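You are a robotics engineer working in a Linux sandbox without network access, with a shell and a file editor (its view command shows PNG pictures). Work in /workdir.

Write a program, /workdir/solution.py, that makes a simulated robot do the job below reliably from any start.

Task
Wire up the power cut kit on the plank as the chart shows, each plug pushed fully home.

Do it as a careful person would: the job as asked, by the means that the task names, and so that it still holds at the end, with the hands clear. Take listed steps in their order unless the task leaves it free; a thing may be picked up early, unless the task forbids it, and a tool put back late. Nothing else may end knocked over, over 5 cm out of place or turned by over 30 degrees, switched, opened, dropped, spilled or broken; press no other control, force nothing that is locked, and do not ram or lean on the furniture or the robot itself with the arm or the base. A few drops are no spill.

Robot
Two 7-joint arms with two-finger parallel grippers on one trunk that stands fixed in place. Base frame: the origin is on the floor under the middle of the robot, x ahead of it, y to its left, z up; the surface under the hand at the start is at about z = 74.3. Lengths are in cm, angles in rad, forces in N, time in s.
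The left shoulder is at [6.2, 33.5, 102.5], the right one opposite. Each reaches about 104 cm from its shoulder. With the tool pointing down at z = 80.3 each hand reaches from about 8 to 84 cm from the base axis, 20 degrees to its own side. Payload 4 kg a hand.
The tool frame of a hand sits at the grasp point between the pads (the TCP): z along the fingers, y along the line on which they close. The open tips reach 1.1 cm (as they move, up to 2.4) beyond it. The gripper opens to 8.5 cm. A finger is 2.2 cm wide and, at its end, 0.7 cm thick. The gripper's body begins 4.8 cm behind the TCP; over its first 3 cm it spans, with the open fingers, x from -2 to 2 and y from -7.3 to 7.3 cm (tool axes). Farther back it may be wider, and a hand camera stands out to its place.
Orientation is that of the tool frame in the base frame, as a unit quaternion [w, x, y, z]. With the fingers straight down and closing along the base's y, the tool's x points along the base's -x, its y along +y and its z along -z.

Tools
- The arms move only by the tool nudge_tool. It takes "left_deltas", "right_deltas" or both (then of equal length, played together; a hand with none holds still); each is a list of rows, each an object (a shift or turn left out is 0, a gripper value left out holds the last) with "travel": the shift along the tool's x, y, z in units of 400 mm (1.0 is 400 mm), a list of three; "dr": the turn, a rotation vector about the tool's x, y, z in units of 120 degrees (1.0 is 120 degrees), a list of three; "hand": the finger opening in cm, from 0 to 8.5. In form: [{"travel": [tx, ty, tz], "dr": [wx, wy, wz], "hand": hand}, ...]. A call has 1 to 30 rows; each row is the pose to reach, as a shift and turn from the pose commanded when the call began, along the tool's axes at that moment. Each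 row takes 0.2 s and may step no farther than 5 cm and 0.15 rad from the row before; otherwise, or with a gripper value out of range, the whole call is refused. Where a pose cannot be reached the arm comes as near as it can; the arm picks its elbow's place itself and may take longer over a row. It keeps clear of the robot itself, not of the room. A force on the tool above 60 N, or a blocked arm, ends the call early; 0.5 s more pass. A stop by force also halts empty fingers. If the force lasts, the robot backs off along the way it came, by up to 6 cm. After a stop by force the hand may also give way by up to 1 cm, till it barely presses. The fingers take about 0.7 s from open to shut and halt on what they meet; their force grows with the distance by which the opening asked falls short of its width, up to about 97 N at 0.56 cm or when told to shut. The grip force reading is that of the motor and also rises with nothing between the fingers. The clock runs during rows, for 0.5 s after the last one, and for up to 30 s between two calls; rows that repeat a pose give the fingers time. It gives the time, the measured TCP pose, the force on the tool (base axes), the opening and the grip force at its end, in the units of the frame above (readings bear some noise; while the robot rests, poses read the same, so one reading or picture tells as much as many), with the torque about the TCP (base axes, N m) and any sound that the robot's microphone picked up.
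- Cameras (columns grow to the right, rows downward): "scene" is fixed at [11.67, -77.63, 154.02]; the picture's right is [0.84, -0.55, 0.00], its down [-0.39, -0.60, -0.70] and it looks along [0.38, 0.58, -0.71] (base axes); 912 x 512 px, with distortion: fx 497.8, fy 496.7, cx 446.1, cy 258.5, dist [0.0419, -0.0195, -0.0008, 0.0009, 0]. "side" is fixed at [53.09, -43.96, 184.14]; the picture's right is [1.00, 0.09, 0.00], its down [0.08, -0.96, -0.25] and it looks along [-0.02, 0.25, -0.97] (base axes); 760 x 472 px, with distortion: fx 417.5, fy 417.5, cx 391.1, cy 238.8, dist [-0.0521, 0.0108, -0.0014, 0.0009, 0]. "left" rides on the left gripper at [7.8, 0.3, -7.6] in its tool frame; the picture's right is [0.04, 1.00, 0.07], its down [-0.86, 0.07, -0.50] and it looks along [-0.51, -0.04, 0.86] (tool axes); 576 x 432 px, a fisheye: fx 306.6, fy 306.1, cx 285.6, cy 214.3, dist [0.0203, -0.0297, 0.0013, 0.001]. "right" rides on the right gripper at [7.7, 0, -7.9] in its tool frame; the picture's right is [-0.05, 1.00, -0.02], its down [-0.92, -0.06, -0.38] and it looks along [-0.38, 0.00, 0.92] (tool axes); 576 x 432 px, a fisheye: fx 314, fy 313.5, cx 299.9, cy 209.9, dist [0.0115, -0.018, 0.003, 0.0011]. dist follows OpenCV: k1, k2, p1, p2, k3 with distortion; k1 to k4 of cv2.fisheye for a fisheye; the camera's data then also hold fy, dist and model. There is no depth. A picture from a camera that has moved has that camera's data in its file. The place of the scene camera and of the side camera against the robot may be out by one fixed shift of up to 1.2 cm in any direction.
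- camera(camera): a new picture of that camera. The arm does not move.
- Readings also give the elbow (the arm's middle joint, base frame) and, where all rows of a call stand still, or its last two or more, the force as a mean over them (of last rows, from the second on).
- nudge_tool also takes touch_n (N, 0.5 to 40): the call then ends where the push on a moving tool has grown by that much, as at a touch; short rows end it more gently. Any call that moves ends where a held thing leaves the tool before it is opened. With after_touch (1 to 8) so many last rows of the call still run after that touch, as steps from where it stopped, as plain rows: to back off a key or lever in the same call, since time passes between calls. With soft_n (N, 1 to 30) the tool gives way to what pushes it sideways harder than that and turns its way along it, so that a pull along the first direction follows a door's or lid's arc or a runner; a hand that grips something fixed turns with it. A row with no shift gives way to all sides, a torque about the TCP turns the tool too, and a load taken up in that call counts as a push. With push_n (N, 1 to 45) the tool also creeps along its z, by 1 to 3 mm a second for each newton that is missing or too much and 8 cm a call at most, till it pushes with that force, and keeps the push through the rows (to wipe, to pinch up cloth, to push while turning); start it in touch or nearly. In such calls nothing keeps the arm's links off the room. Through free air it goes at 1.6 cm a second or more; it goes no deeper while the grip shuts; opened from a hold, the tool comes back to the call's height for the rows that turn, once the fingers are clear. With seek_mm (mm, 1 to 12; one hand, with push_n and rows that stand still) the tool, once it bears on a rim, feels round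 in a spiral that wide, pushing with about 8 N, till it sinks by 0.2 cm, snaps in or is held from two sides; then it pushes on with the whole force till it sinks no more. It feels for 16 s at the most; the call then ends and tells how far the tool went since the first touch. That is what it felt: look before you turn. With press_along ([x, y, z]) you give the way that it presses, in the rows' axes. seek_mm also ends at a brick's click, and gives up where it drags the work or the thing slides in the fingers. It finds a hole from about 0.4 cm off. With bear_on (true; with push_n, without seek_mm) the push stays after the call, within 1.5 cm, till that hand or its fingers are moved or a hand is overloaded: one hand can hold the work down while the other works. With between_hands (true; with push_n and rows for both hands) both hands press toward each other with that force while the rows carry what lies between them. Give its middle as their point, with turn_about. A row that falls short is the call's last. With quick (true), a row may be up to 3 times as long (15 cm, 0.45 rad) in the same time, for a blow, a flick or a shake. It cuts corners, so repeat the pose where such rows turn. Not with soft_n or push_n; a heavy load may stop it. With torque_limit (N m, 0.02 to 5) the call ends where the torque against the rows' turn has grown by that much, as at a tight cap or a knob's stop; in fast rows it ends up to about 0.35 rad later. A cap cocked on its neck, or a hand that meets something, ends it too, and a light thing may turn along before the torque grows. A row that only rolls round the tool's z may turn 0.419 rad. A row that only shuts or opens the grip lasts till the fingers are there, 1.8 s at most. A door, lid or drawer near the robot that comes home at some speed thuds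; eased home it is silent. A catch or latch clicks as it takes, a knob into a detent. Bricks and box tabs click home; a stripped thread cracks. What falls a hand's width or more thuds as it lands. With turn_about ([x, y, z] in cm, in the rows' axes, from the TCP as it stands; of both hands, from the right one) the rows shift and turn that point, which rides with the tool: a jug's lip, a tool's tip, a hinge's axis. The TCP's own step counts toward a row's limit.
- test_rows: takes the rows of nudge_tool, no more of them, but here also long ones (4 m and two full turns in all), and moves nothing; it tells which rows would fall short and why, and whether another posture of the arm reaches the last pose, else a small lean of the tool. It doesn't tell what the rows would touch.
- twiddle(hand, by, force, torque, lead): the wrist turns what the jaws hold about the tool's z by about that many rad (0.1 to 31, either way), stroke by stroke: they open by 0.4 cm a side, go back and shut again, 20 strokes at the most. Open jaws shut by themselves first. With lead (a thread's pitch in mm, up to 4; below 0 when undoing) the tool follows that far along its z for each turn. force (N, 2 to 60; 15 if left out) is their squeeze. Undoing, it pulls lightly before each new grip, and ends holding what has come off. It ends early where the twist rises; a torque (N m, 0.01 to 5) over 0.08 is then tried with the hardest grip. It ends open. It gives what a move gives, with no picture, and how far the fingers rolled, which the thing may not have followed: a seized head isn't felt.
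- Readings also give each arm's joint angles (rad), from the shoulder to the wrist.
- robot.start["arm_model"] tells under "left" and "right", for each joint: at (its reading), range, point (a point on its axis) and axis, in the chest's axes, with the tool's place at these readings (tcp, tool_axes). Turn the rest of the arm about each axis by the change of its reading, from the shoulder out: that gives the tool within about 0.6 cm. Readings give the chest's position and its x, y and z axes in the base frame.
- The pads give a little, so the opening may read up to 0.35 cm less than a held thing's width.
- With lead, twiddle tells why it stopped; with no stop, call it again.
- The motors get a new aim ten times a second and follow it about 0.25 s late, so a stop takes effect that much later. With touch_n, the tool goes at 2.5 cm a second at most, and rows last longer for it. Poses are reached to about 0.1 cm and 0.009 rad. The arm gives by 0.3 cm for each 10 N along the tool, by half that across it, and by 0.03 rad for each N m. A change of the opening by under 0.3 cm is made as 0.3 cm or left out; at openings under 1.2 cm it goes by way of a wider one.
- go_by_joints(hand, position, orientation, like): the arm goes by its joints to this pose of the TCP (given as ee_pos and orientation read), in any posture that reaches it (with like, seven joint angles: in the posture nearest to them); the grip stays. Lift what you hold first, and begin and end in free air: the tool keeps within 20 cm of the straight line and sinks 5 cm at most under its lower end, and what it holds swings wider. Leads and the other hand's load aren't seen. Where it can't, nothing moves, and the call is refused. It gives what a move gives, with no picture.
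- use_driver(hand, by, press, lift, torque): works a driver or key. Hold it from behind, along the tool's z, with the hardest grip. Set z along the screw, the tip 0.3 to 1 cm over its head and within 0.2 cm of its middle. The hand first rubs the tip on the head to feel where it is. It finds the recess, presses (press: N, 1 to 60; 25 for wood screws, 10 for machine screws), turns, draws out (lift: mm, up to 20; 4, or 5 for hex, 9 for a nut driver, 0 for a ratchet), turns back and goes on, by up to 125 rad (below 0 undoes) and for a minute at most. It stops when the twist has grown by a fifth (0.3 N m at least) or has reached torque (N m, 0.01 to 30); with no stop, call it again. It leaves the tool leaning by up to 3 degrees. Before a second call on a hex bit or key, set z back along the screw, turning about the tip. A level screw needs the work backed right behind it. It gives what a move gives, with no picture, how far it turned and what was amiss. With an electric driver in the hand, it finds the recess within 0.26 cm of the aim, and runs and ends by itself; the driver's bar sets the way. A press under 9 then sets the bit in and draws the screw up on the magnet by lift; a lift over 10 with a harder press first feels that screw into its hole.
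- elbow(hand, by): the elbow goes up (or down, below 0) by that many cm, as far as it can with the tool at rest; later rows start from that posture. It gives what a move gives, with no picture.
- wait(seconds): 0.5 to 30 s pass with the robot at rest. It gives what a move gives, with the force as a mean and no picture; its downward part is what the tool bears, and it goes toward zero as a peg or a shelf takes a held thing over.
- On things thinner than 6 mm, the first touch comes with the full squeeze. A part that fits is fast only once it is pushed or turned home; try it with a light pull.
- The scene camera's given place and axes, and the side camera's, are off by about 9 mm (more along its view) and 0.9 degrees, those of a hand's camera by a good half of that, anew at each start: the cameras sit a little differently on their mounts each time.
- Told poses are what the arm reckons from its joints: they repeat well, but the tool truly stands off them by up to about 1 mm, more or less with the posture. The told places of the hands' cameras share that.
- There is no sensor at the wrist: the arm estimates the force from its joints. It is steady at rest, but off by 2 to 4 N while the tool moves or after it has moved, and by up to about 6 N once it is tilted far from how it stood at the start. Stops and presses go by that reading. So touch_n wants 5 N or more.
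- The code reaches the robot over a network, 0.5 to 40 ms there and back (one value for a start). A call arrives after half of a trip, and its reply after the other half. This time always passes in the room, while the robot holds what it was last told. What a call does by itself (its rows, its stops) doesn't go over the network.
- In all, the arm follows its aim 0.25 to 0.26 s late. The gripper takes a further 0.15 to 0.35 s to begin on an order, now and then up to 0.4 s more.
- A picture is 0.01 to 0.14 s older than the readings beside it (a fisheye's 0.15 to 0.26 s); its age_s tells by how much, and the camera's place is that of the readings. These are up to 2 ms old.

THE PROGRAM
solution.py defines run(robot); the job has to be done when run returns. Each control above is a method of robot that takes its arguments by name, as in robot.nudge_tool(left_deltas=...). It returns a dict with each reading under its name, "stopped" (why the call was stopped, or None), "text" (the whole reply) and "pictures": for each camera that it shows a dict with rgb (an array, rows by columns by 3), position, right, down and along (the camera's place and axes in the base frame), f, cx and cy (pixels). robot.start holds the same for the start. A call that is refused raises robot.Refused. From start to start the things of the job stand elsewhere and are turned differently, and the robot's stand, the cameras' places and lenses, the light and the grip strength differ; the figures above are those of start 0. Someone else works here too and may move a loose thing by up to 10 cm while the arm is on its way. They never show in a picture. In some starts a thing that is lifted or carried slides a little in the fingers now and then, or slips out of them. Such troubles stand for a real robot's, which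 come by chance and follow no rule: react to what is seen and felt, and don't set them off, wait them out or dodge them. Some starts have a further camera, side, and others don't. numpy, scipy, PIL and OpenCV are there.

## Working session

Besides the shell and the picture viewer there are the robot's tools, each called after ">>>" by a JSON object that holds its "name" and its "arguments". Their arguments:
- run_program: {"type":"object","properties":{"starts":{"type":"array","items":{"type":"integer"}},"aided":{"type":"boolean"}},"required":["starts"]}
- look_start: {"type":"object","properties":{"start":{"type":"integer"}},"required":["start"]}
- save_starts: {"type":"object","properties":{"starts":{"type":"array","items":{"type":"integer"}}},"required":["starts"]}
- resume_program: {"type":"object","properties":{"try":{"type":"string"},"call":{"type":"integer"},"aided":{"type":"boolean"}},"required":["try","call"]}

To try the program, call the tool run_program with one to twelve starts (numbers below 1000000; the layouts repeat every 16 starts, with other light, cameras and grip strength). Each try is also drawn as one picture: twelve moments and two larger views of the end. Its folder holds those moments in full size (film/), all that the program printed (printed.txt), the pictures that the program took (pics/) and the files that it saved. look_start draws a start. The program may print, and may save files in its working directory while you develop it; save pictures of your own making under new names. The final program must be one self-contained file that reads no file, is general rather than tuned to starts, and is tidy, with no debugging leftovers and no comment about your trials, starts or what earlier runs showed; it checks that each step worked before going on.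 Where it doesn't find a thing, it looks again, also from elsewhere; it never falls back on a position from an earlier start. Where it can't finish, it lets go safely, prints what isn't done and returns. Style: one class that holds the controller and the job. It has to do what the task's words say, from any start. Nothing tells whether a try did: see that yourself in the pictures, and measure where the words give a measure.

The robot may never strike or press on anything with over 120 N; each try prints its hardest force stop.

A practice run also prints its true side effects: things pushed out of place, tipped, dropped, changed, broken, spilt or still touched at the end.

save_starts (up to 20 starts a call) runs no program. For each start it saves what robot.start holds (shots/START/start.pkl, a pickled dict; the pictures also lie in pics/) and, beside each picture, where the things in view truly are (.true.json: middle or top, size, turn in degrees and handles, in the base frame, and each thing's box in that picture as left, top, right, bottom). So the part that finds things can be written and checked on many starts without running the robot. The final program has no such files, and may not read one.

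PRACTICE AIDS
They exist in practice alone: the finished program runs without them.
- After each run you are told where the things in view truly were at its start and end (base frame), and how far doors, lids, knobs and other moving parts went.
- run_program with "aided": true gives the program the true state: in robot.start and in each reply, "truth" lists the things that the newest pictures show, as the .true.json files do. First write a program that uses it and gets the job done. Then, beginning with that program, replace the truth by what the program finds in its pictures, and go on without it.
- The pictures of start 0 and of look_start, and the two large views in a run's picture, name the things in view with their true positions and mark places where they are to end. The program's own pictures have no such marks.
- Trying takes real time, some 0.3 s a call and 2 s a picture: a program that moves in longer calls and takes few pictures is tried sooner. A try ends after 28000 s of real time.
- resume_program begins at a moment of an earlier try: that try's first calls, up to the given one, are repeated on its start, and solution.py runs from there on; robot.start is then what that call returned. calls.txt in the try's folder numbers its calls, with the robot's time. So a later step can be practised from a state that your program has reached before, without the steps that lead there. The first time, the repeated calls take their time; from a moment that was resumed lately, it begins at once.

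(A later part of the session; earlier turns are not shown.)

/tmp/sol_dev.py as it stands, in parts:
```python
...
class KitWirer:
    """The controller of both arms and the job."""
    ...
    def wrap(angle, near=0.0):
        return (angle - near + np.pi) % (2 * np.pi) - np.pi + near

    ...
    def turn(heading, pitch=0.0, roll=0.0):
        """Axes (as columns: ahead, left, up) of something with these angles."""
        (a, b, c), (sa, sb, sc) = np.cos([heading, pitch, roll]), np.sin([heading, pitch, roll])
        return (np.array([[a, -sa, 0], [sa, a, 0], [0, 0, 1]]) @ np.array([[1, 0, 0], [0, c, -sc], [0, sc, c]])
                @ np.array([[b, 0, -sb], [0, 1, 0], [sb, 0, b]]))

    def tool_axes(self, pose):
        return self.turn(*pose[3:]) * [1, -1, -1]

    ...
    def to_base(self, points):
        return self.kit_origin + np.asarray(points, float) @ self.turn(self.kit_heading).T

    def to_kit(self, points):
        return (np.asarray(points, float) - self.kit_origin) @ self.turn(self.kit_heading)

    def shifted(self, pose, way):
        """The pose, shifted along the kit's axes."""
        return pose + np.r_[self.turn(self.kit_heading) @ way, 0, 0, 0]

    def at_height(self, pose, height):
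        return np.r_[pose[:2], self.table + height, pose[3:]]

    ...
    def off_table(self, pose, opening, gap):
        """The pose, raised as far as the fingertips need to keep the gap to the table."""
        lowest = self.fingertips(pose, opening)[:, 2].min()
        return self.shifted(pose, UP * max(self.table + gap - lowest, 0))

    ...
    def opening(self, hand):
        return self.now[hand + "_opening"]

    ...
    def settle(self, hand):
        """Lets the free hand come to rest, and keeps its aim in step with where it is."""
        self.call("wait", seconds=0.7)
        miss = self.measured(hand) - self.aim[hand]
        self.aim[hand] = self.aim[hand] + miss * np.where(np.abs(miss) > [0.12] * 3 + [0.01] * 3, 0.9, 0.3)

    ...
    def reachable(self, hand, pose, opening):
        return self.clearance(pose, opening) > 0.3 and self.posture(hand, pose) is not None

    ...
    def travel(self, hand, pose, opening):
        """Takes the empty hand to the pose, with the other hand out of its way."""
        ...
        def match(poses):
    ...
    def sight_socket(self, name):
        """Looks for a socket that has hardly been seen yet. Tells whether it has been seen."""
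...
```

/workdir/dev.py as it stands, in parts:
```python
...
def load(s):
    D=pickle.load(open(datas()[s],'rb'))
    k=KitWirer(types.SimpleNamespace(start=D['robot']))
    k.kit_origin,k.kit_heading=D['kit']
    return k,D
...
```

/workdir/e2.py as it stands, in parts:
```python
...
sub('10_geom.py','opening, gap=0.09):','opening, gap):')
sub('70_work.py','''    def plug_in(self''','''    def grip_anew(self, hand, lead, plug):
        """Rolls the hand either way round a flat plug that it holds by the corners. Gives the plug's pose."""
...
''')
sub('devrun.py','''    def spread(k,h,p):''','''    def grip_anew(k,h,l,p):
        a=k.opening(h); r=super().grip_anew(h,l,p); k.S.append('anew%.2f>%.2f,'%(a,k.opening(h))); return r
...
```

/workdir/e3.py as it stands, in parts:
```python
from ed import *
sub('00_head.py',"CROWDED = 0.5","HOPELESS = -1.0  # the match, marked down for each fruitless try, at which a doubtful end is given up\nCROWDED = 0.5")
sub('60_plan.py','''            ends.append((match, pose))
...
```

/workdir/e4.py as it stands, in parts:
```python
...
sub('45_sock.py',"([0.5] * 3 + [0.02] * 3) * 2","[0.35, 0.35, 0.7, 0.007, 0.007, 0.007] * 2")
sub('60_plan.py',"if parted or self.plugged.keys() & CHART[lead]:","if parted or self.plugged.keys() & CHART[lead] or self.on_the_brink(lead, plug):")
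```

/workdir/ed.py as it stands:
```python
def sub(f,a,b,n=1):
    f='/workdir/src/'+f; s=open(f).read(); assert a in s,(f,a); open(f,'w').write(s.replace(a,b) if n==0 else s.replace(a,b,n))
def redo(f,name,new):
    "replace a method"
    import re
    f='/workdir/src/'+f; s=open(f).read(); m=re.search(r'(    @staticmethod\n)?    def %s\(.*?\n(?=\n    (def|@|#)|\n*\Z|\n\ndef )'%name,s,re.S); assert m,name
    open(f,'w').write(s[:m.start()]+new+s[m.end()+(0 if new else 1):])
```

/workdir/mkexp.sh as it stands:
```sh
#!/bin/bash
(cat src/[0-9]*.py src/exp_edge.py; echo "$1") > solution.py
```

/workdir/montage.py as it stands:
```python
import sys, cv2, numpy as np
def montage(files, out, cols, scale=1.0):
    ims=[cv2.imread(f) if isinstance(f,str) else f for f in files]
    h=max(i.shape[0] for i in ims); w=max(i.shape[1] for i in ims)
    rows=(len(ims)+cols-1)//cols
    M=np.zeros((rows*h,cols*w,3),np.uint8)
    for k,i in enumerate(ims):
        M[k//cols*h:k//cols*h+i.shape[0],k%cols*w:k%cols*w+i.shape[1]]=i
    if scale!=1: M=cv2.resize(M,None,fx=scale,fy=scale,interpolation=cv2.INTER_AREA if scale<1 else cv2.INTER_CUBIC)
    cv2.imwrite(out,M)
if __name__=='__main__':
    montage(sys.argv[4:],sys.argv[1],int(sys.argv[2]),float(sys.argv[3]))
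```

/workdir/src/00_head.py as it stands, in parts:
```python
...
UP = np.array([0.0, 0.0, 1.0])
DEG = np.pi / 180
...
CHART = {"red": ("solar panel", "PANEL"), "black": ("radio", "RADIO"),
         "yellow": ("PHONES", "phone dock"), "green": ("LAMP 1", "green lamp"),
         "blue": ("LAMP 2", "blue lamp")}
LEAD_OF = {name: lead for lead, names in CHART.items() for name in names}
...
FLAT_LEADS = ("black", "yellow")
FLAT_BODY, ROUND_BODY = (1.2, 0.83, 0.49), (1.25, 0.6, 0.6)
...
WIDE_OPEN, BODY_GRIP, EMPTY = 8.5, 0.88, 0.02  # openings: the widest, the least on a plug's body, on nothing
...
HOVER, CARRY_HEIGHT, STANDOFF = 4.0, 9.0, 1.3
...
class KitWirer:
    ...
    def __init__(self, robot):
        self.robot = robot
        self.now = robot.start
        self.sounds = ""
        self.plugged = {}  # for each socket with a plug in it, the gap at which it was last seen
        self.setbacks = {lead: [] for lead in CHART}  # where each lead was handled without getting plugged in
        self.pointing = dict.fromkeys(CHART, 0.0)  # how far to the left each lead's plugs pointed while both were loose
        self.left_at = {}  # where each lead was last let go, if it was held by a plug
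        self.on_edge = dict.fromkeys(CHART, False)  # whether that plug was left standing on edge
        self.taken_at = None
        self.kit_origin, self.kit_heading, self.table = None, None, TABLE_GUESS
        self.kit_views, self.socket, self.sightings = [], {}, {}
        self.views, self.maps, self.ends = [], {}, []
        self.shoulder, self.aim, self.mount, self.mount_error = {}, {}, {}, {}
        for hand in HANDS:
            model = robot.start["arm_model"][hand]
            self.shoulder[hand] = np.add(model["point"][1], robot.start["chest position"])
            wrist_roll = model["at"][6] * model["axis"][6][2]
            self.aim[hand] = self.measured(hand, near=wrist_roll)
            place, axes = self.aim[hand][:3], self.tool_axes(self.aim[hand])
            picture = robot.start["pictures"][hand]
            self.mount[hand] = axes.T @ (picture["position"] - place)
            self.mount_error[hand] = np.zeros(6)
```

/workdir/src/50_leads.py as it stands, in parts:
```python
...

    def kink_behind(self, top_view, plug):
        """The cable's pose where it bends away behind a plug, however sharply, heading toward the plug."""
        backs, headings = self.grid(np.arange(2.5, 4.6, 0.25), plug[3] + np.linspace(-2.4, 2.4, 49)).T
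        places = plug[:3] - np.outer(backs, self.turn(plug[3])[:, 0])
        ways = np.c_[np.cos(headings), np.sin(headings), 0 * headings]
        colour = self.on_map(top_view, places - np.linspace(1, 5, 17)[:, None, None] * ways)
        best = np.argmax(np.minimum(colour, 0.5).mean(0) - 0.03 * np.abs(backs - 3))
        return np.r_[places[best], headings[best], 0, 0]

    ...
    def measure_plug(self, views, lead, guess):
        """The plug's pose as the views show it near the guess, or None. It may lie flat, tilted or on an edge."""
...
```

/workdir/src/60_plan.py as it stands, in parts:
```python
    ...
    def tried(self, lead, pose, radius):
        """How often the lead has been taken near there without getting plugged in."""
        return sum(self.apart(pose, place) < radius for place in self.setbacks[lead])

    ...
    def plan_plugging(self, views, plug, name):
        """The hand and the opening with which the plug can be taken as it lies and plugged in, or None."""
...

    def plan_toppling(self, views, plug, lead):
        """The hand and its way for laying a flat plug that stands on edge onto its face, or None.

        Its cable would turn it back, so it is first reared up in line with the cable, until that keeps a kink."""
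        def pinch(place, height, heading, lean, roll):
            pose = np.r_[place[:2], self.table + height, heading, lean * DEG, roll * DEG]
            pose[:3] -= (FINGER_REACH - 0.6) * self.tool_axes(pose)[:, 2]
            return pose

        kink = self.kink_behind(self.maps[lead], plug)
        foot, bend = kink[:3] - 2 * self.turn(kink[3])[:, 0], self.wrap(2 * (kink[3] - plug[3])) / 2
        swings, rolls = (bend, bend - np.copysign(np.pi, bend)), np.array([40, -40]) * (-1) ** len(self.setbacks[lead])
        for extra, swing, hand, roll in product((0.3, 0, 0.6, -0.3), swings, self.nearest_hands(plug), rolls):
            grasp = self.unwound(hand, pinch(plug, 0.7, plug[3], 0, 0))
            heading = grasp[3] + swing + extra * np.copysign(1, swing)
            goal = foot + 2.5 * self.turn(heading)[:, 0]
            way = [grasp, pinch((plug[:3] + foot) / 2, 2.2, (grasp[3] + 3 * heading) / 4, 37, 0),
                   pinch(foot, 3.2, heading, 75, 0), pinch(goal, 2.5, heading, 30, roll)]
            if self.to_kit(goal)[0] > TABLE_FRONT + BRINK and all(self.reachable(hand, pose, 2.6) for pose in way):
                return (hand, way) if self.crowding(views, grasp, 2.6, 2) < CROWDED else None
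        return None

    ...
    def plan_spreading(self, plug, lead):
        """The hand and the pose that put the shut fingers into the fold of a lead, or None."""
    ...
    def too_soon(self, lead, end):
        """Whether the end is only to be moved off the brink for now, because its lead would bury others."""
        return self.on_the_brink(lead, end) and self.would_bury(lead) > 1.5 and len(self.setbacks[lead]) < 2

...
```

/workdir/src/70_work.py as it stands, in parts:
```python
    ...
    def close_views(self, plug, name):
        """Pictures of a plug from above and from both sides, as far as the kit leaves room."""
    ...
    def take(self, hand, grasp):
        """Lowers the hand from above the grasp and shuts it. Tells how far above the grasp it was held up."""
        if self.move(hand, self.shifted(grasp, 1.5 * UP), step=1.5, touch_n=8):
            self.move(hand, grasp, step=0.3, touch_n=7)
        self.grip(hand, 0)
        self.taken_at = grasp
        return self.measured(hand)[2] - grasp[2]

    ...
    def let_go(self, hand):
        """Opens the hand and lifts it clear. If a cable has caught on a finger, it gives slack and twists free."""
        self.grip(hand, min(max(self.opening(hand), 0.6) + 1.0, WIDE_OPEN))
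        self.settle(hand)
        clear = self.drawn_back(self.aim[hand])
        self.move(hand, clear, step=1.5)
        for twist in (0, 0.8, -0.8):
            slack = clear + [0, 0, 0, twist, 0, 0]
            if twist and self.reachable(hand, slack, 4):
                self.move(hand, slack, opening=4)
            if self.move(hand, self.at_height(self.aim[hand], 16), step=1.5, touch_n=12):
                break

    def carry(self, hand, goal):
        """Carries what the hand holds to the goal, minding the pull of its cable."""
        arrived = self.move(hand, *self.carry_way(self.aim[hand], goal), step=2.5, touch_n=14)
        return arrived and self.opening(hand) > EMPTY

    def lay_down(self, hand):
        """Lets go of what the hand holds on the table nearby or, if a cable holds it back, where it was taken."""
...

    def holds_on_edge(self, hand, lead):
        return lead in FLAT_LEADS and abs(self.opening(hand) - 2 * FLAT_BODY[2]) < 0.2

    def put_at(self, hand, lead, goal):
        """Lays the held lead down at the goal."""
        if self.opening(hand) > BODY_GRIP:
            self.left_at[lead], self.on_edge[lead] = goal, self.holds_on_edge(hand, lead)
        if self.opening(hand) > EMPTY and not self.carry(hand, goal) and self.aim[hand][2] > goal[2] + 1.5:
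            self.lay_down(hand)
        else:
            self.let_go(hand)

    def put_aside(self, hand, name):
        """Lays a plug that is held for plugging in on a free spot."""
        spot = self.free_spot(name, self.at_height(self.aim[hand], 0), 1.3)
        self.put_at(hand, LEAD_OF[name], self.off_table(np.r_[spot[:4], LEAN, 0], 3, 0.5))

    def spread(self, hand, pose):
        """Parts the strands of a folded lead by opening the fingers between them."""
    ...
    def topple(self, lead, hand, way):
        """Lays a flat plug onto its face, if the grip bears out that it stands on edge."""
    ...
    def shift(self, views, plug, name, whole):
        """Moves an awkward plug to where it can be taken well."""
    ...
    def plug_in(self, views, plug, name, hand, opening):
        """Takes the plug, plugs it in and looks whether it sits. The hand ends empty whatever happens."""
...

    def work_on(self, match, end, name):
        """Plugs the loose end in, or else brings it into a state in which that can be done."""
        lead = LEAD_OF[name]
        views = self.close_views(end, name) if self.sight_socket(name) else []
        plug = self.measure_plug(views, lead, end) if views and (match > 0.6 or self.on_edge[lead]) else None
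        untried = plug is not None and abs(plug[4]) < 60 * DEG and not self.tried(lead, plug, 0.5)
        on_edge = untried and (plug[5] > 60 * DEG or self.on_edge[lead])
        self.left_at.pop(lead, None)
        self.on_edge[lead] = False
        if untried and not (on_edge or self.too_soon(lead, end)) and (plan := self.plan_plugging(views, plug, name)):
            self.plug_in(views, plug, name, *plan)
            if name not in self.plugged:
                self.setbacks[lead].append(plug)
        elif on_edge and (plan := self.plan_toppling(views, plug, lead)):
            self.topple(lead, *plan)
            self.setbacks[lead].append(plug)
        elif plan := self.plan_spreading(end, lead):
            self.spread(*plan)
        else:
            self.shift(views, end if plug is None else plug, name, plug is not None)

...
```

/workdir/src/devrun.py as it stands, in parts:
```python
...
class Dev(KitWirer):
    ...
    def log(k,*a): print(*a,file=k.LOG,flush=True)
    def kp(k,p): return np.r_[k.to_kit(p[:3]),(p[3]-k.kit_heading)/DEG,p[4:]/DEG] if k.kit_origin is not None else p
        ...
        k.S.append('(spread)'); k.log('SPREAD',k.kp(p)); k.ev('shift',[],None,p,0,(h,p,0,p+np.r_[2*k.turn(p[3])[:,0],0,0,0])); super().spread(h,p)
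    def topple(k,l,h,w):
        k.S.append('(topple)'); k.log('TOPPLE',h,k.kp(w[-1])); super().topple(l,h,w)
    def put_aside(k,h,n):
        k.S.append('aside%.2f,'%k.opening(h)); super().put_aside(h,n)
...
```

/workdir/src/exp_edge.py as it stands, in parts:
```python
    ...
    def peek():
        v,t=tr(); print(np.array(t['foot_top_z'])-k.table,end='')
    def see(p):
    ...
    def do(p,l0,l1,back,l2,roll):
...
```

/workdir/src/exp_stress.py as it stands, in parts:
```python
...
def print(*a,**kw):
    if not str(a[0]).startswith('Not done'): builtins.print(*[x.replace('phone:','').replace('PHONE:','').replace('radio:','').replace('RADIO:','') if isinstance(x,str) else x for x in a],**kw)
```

View /workdir/v/a.png

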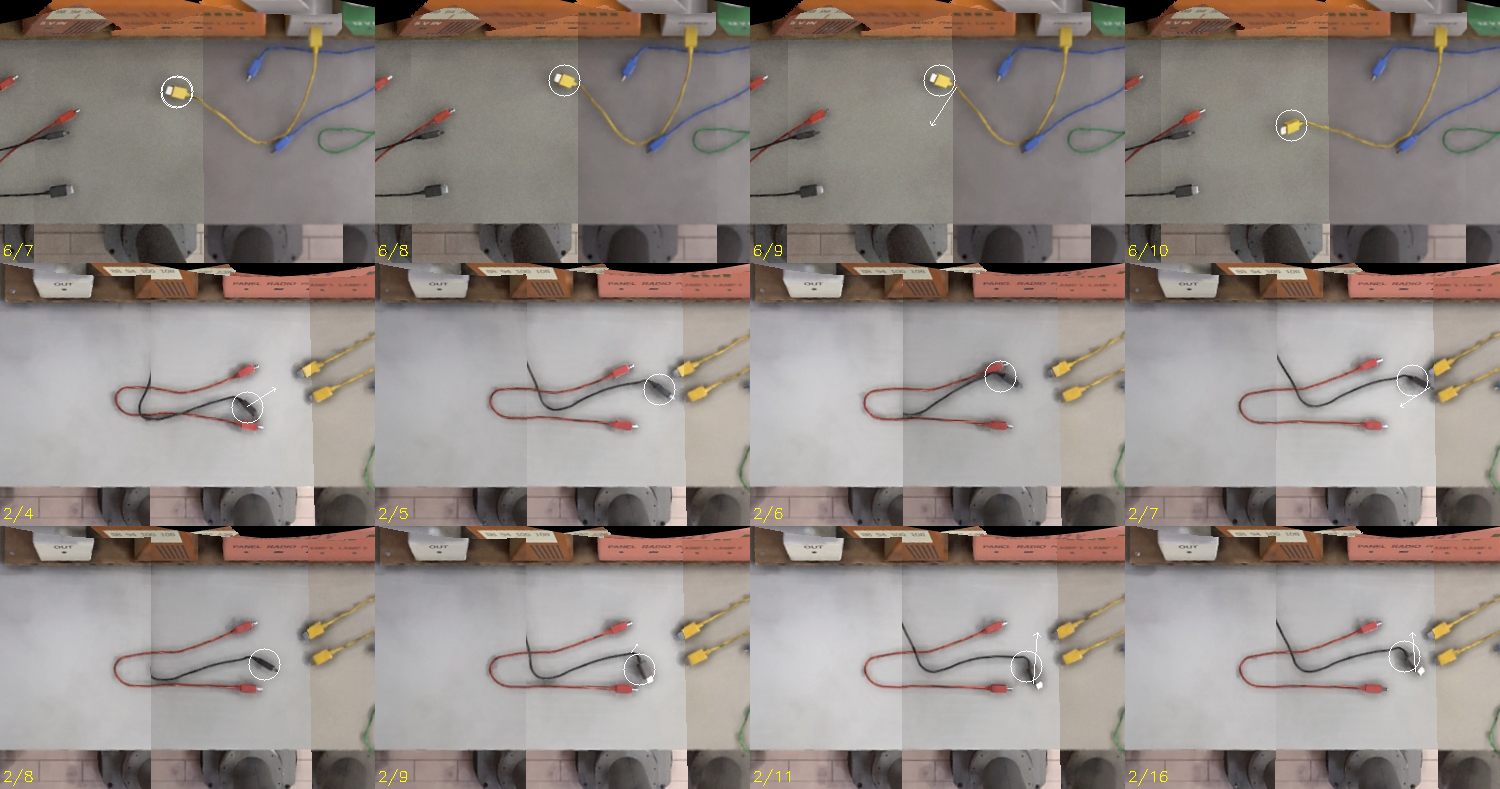

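```bash
cd /workdir && cat > st_elbow.py <<'E'
import re
from dev import *
D=pickle.load(open('shots/5/start.pkl','rb')); k=KitWirer(types.SimpleNamespace(start=D))
def pts(hand,j):
    m=D['arm_model'][hand]; axes,shift,P=np.eye(3),np.array(D['chest position'],float),[]
    for p,a,q in zip(np.array(m['point']),np.array(m['axis']),j-m['at']):
        P.append(axes@p+shift); t=cv2.Rodrigues(a*q)[0]; shift,axes=shift+axes@(p-t@p),axes@t
    return np.r_[P[3],P[5]]
print('contact',pts('left',np.array([-1.1,1.7,-1.2,1.7,.3,.8,1.8])))
A=[];N=[]
for f in sorted(glob.glob('runs/0[34]*/log.txt')):
    for l in open(f):
        m=re.match(r'\s+\w+ ([lr]) .* J \[(.*)\]',l)
        if m: A.append(pts('left' if m[1]=='l' else 'right',np.array(m[2].split(),float))); N.append(f[5:-8])
        if 'arm on' in l or 'elbow on' in l or 'wrist on' in l: print(f,l[100:190])
A=np.array(A);N=np.array(N); old=np.array([int(n[:3])<45 for n in N])
for nm,S in (('old',old),('new',~old)):
    print(nm,S.sum(),'min',A[S].min(0),'max',A[S].max(0))
    for sg in (1,-1): print([(y,round(A[S&(A[:,1]*sg>y),2].min(initial=999)),len(set(N[S&(A[:,1]*sg>y)]))) for y in (50,55,60,65,70)])
import cv2
montage([cv2.resize(cv2.imread(sorted(glob.glob('runs/0*_start%d/pics/000_%s.png'%(s,c)))[0]),(640,380)) for s,c in ((4,'scene'),(0,'scene'),(0,'side'),(7,'scene'))],'v/a.png',2)
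E
python3 st_elbow.py
```

```text
contact [24.13 70.69 97.64 47.79 52.6  87.57]
runs/047_start4/log.txt 3 (left hand): the arm was blocked (upper arm on something outside); the co   J [-1.1  1.7
runs/047_start4/log.txt left hand): the arm was blocked (upper arm on something outside); the co   J [-1.1  1.6 -1
runs/047_start4/log.txt 3 (left hand): the arm was blocked (upper arm on something outside); the co   J [-1.1  1.6
old 18879 min [ -8.7  -71.54 105.03   8.12 -77.82  98.21] max [ 47.37  69.14 144.54  77.48  66.76 142.46]
[(50, 114, 35), (55, 114, 32), (60, 118, 21), (65, 118, 5), (70, 999, 0)]
[(50, 118, 36), (55, 118, 32), (60, 118, 13), (65, 118, 8), (70, 118, 1)]
new 7429 min [ -2.73 -69.83  81.78   8.88 -55.5   82.15] max [ 47.81  70.96 144.54  76.51  66.8  142.12]
[(50, 86, 11), (55, 86, 11), (60, 86, 9), (65, 86, 4), (70, 93, 1)]
[(50, 86, 12), (55, 86, 10), (60, 122, 2), (65, 122, 1), (70, 999, 0)]
```

View /workdir/v/a.png

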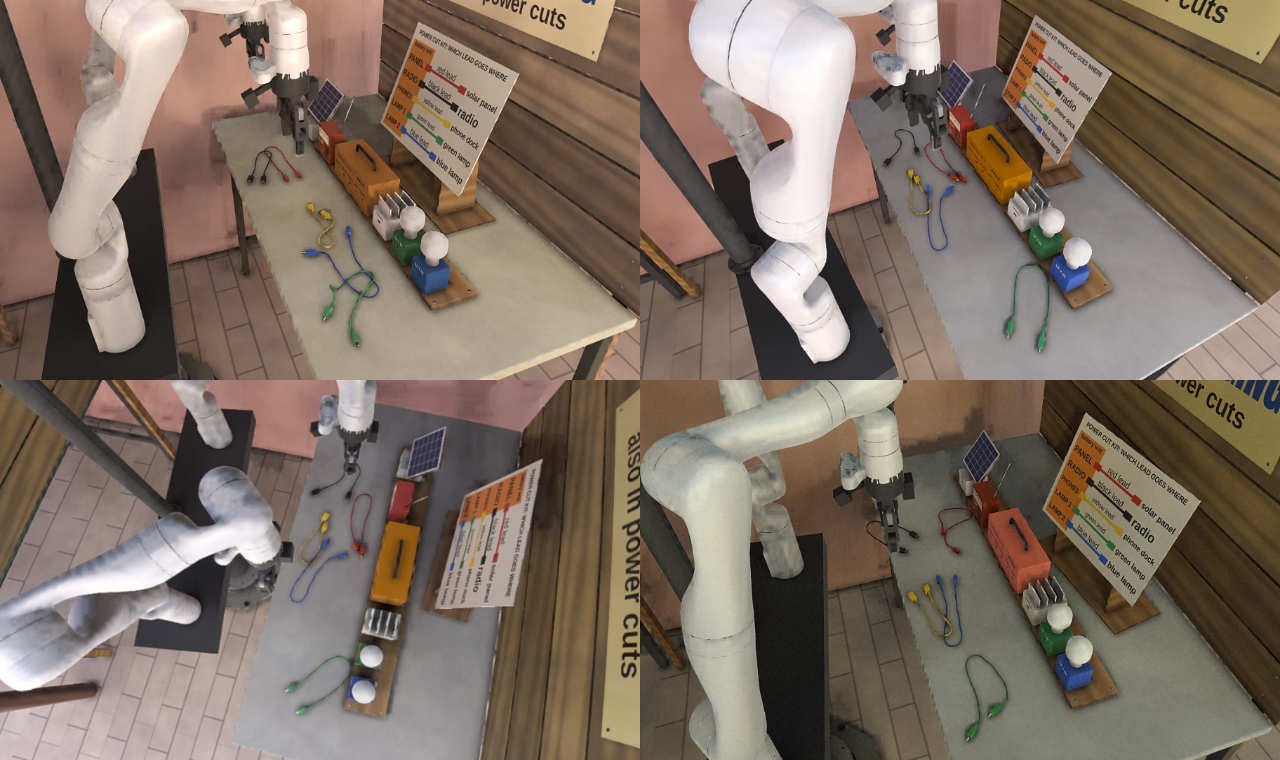

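```bash
cd /workdir && for f in runs/0[23]*/printed.txt; do grep -oE "( (radio|RADIO|phone|PHONE):[^ ]*)+" $f | grep -E "edge|aside(0.9|1.0)" | sed -E "s/(radio|RADIO|phone|PHONE)://g; s/take[-0-9./]*,//g; s,^,${f:5:12}," | cut -c1-210; done; cat > st_elbow2.py <<'E'
exec(open('st_elbow.py').read().split("print('contact'")[0])
K={}
for s in range(16):
    ds=[d for d in sorted(glob.glob('runs/0[2-9]*/data.pkl')) if int(d.split('start')[1].split('/')[0])%16==s and int(d[5:8])>=25]
    for d in sorted(ds,key=os.path.getsize):
        st=pickle.load(open(d,'rb')).get('state',{})
        if st.get('kit_origin') is not None: break
    K[s]=st
R={}
for f in sorted(glob.glob('runs/0[34]*/log.txt')):
    s=int(f.split('start')[1].split('/')[0])%16; k.__dict__.update(K[s])
    for l in open(f):
        m=re.match(r'\s+\w+ l \[(.*?)\].* J \[(.*)\]',l)
        if m:
            p=pts('left',np.array(m[2].split(),float)); R.setdefault(f[5:-8],[]).append((k.to_kit(p[:3]).round()[1],k.to_kit(p[:3]).round(),k.to_kit(p[3:]).round(),np.array(m[1].split(),float).round()))
for n,r in sorted(((n,max(r,key=lambda a:a[0])) for n,r in R.items()),key=lambda a:-a[1][0])[:9]: print(n,*r[1:])
E
python3 st_elbow2.py
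```

```text
032_start54/ 0. nofit,(-) (edge) aside1.01, aside1.01, (edge) nofit,(-) nofit,(-) nofit,(-) nofit,(-) nofit,(-) 0.
032_start57/ 0. (edge) (edge) 01[blk]20.
032_start62/ (kit) 01. nofit,(-)[thud] (edge) (reach) 01.
034_start67/ (crowd) (edge) (spread) (spread) 0. 0.
034_start87/ (edge) aside1.88, aside1.88,carryX(
037_start99/ (edge)
037_start99/ (edge)
047_start4 [-45.  74.  20.] [-24.  52.  12.] [-20.  21.   4. -83.  75.   0.]
046_start116 [-41.  66.  49.] [-14.  51.  43.] [ -8.  40.  14.  -0.  12. -15.]
046_start132 [-41.  66.  49.] [-15.  49.  41.] [ -8.  41.  14.   0.  13. -15.]
037_start80 [-42.  65.  48.] [-15.  51.  39.] [ -8.  40.  14.  -0.  12. -15.]
047_start2 [-49.  65.  16.] [-30.  40.  10.] [-16.  11.   4. -62.  75.   0.]
031_start36 [-42.  64.  52.] [-16.  49.  43.] [ -8.  40.  13.  -0.  12. -15.]
037_start84 [-62.  64.  62.] [-34.  50.  65.] [-33.  51.  34.  -2.   0.  -0.]
030_start46 [-44.  60.  47.] [-15.  49.  44.] [ -8.  40.  14.  -0.  12. -15.]
030_start22 [-46.  59.  47.] [-16.  51.  46.] [ -9.  40.  13.  -0.  12. -15.]
```

```bash
cd /workdir && cp -r src src_topple && cat > e.py <<'E'
from ed import *
redo('60_plan.py','plan_toppling',''); redo('50_leads.py','kink_behind',''); redo('70_work.py','topple',''); redo('70_work.py','holds_on_edge','')
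sub('00_head.py','''        self.on_edge = dict.fromkeys(CHART, False)  # whether that plug was left standing on edge
''','')
sub('devrun.py','''    def topple(k,l,h,w):
        k.S.append('(topple)'); k.log('TOPPLE',h,k.kp(w[-1])); super().topple(l,h,w)
''','')
redo('70_work.py','put_at','''    def put_at(self, hand, lead, goal):
        """Lays the held lead down at the goal. A flat plug that is held on edge is tipped onto its face."""
        if self.opening(hand) > BODY_GRIP:
            self.left_at[lead] = goal
        if lead in FLAT_LEADS and abs(self.opening(hand) - 2 * FLAT_BODY[2]) < 0.2:
            rolls = np.array([45, -45]) * DEG * (-1) ** len(self.setbacks[lead])
            tipped = [self.off_table(np.r_[goal[:4], 0, roll], 2, 1.0) for roll in rolls]
            goal = next((pose for pose in tipped if self.reachable(hand, pose, 3)), goal)
        if self.opening(hand) > EMPTY and not self.carry(hand, goal) and self.aim[hand][2] > goal[2] + 1.5:
            self.lay_down(hand)
        else:
            self.let_go(hand)
''')
redo('70_work.py','work_on','''    def work_on(self, match, end, name):
        """Plugs the loose end in, or else moves it to where that can be done."""
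        lead = LEAD_OF[name]
        views = self.close_views(end, name) if self.sight_socket(name) else []
        plug = self.measure_plug(views, lead, end) if views and match > 0.6 else None
        ready = plug is not None and np.abs(plug[4:]).max() < 60 * DEG and not self.tried(lead, plug, 0.5)
        self.left_at.pop(lead, None)
        if ready and not self.too_soon(lead, end) and (plan := self.plan_plugging(views, plug, name)):
            self.plug_in(views, plug, name, *plan)
            if name not in self.plugged:
                self.setbacks[lead].append(plug)
        elif plan := self.plan_spreading(end, lead):
            self.spread(*plan)
        else:
            self.shift(views, end if plug is None else plug, name, plug is not None)
''')
sub('70_work.py','self.at_height(self.aim[hand], 16), step=1.5, touch_n=12):','self.at_height(self.aim[hand], 16), step=1.5, opening=4 if twist else 3, touch_n=12):')
s=open('src/exp_edge.py').read()
a=s.index("    def do("); 
s=s[:a]+'''    def do(p,lean,roll,yaw,back):
        print((lean,roll,yaw,back),end=' ')
        p[3]=k.wrap(p[3])
        def at(c,hd,l,r,gap):
            q=np.r_[c[:2],k.table-3,hd,l*DEG,r*DEG]; q[:3]-=1.8*k.tool_axes(q)[:,2]; return k.off_table(q,2,gap)
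        g=at(p,p[3],0,0,.1)
        k.travel(h,k.shifted(g,HOVER*UP),2.8); k.settle(h); k.take(h,g); print('open',k.opening(h),end=' ')
        c=p[:3]-back*k.turn(p[3])[:,0]; q=at(c,p[3]+yaw*DEG,lean,roll,.2)
        print(k.reachable(h,q,3),k.carry(h,q),k.now[h+'_elbow'],end=' '); peek(); k.let_go(h); return see(np.r_[c,q[3],0,0])
    p=see(np.r_[k.to_base(AT[:3]),AT[3]*DEG+k.kit_heading,0,0])
    for a in PLAN:
        p=do(p,*a)
        if abs(np.sin(p[5]))<.3: break
'''
open('src/exp_edge.py','w').write(s)
E
python3 e.py; ./mkexp.sh "KIT=([65.2,-12.7,74.33],-0.153); HAND='right'; NAME='phone dock'; AT=(-12.3,14.6,.8,65); Y=5; PLAN=[(30,-45,55,3),(30,-45,30,3)]"
```

```text
(no output)
```

>>> {"name": "resume_program", "arguments": {"try": "040_start0", "call": 172, "aided": true}}

```text
start 0: the program ran to its end; ended at 458 s after 48 calls; force stops 0; side effects: none; picture: runs/048_start0/film.png
truly, at the start (base frame, cm): red lead middle [59.0, 4.6, 74.6]; red plug middle [58.2, -6.4, 74.9], turned -161.0 degrees; red plug middle [60.3, -8.2, 74.9], turned -178.0 degrees; black lead middle [53.1, 20.3, 74.6]; black plug middle [43.0, 12.8, 74.8], turned 119.0 degrees; black plug middle [54.5, 12.3, 74.8], turned 163.0 degrees; yellow lead middle [43.9, -7.4, 74.6]; yellow plug middle [47.3, 3.5, 74.8], turned -25.0 degrees; yellow plug middle [47.4, -0.3, 74.8], turned -13.0 degrees; green lead middle [52.8, -50.4, 74.6]; green plug middle [42.1, -54.4, 74.9], turned 125.0 degrees; green plug middle [46.1, -60.6, 74.9], turned 123.0 degrees; blue lead middle [43.9, -18.3, 74.6]; blue plug middle [48.3, -6.3, 74.9], turned -31.0 degrees; blue plug middle [53.9, -10.2, 74.9], turned -73.0 degrees
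truly, at the end (base frame, cm): red lead middle [60.0, 4.4, 74.6]; red plug middle [58.3, -7.0, 74.9], turned -173.0 degrees; red plug middle [60.3, -8.2, 74.9], turned -180.0 degrees; black lead middle [53.1, 20.3, 74.6]; black plug middle [43.0, 12.8, 74.8], turned 119.0 degrees; black plug middle [54.5, 12.3, 74.8], turned 163.0 degrees; yellow lead middle [54.1, -8.5, 76.0]; yellow plug middle [64.0, -12.5, 79.0], turned -99.0 degrees; yellow plug middle [56.3, 0.6, 75.0], turned -1.0 degrees; green lead middle [52.8, -50.4, 74.6]; green plug middle [42.1, -54.4, 74.9], turned 125.0 degrees; green plug middle [46.1, -60.6, 74.9], turned 123.0 degrees; blue lead middle [44.2, -14.9, 74.5]; blue plug middle [55.6, -7.9, 74.9], turned -65.0 degrees; blue plug middle [55.0, -9.7, 74.9], turned -61.0 degrees
 plug [-12.1  14.4   0.9] 77 [-0.   1.7] 90 [(89, 0.9)]
(30, -45, 55, 3) open 0.96 True True [41.99, -40.8, 122.79] [0.5 3.8] plug [-10.6  12.    0.6] 99 [-0.2  1.6] 79 [(-3, 0.82)]
```

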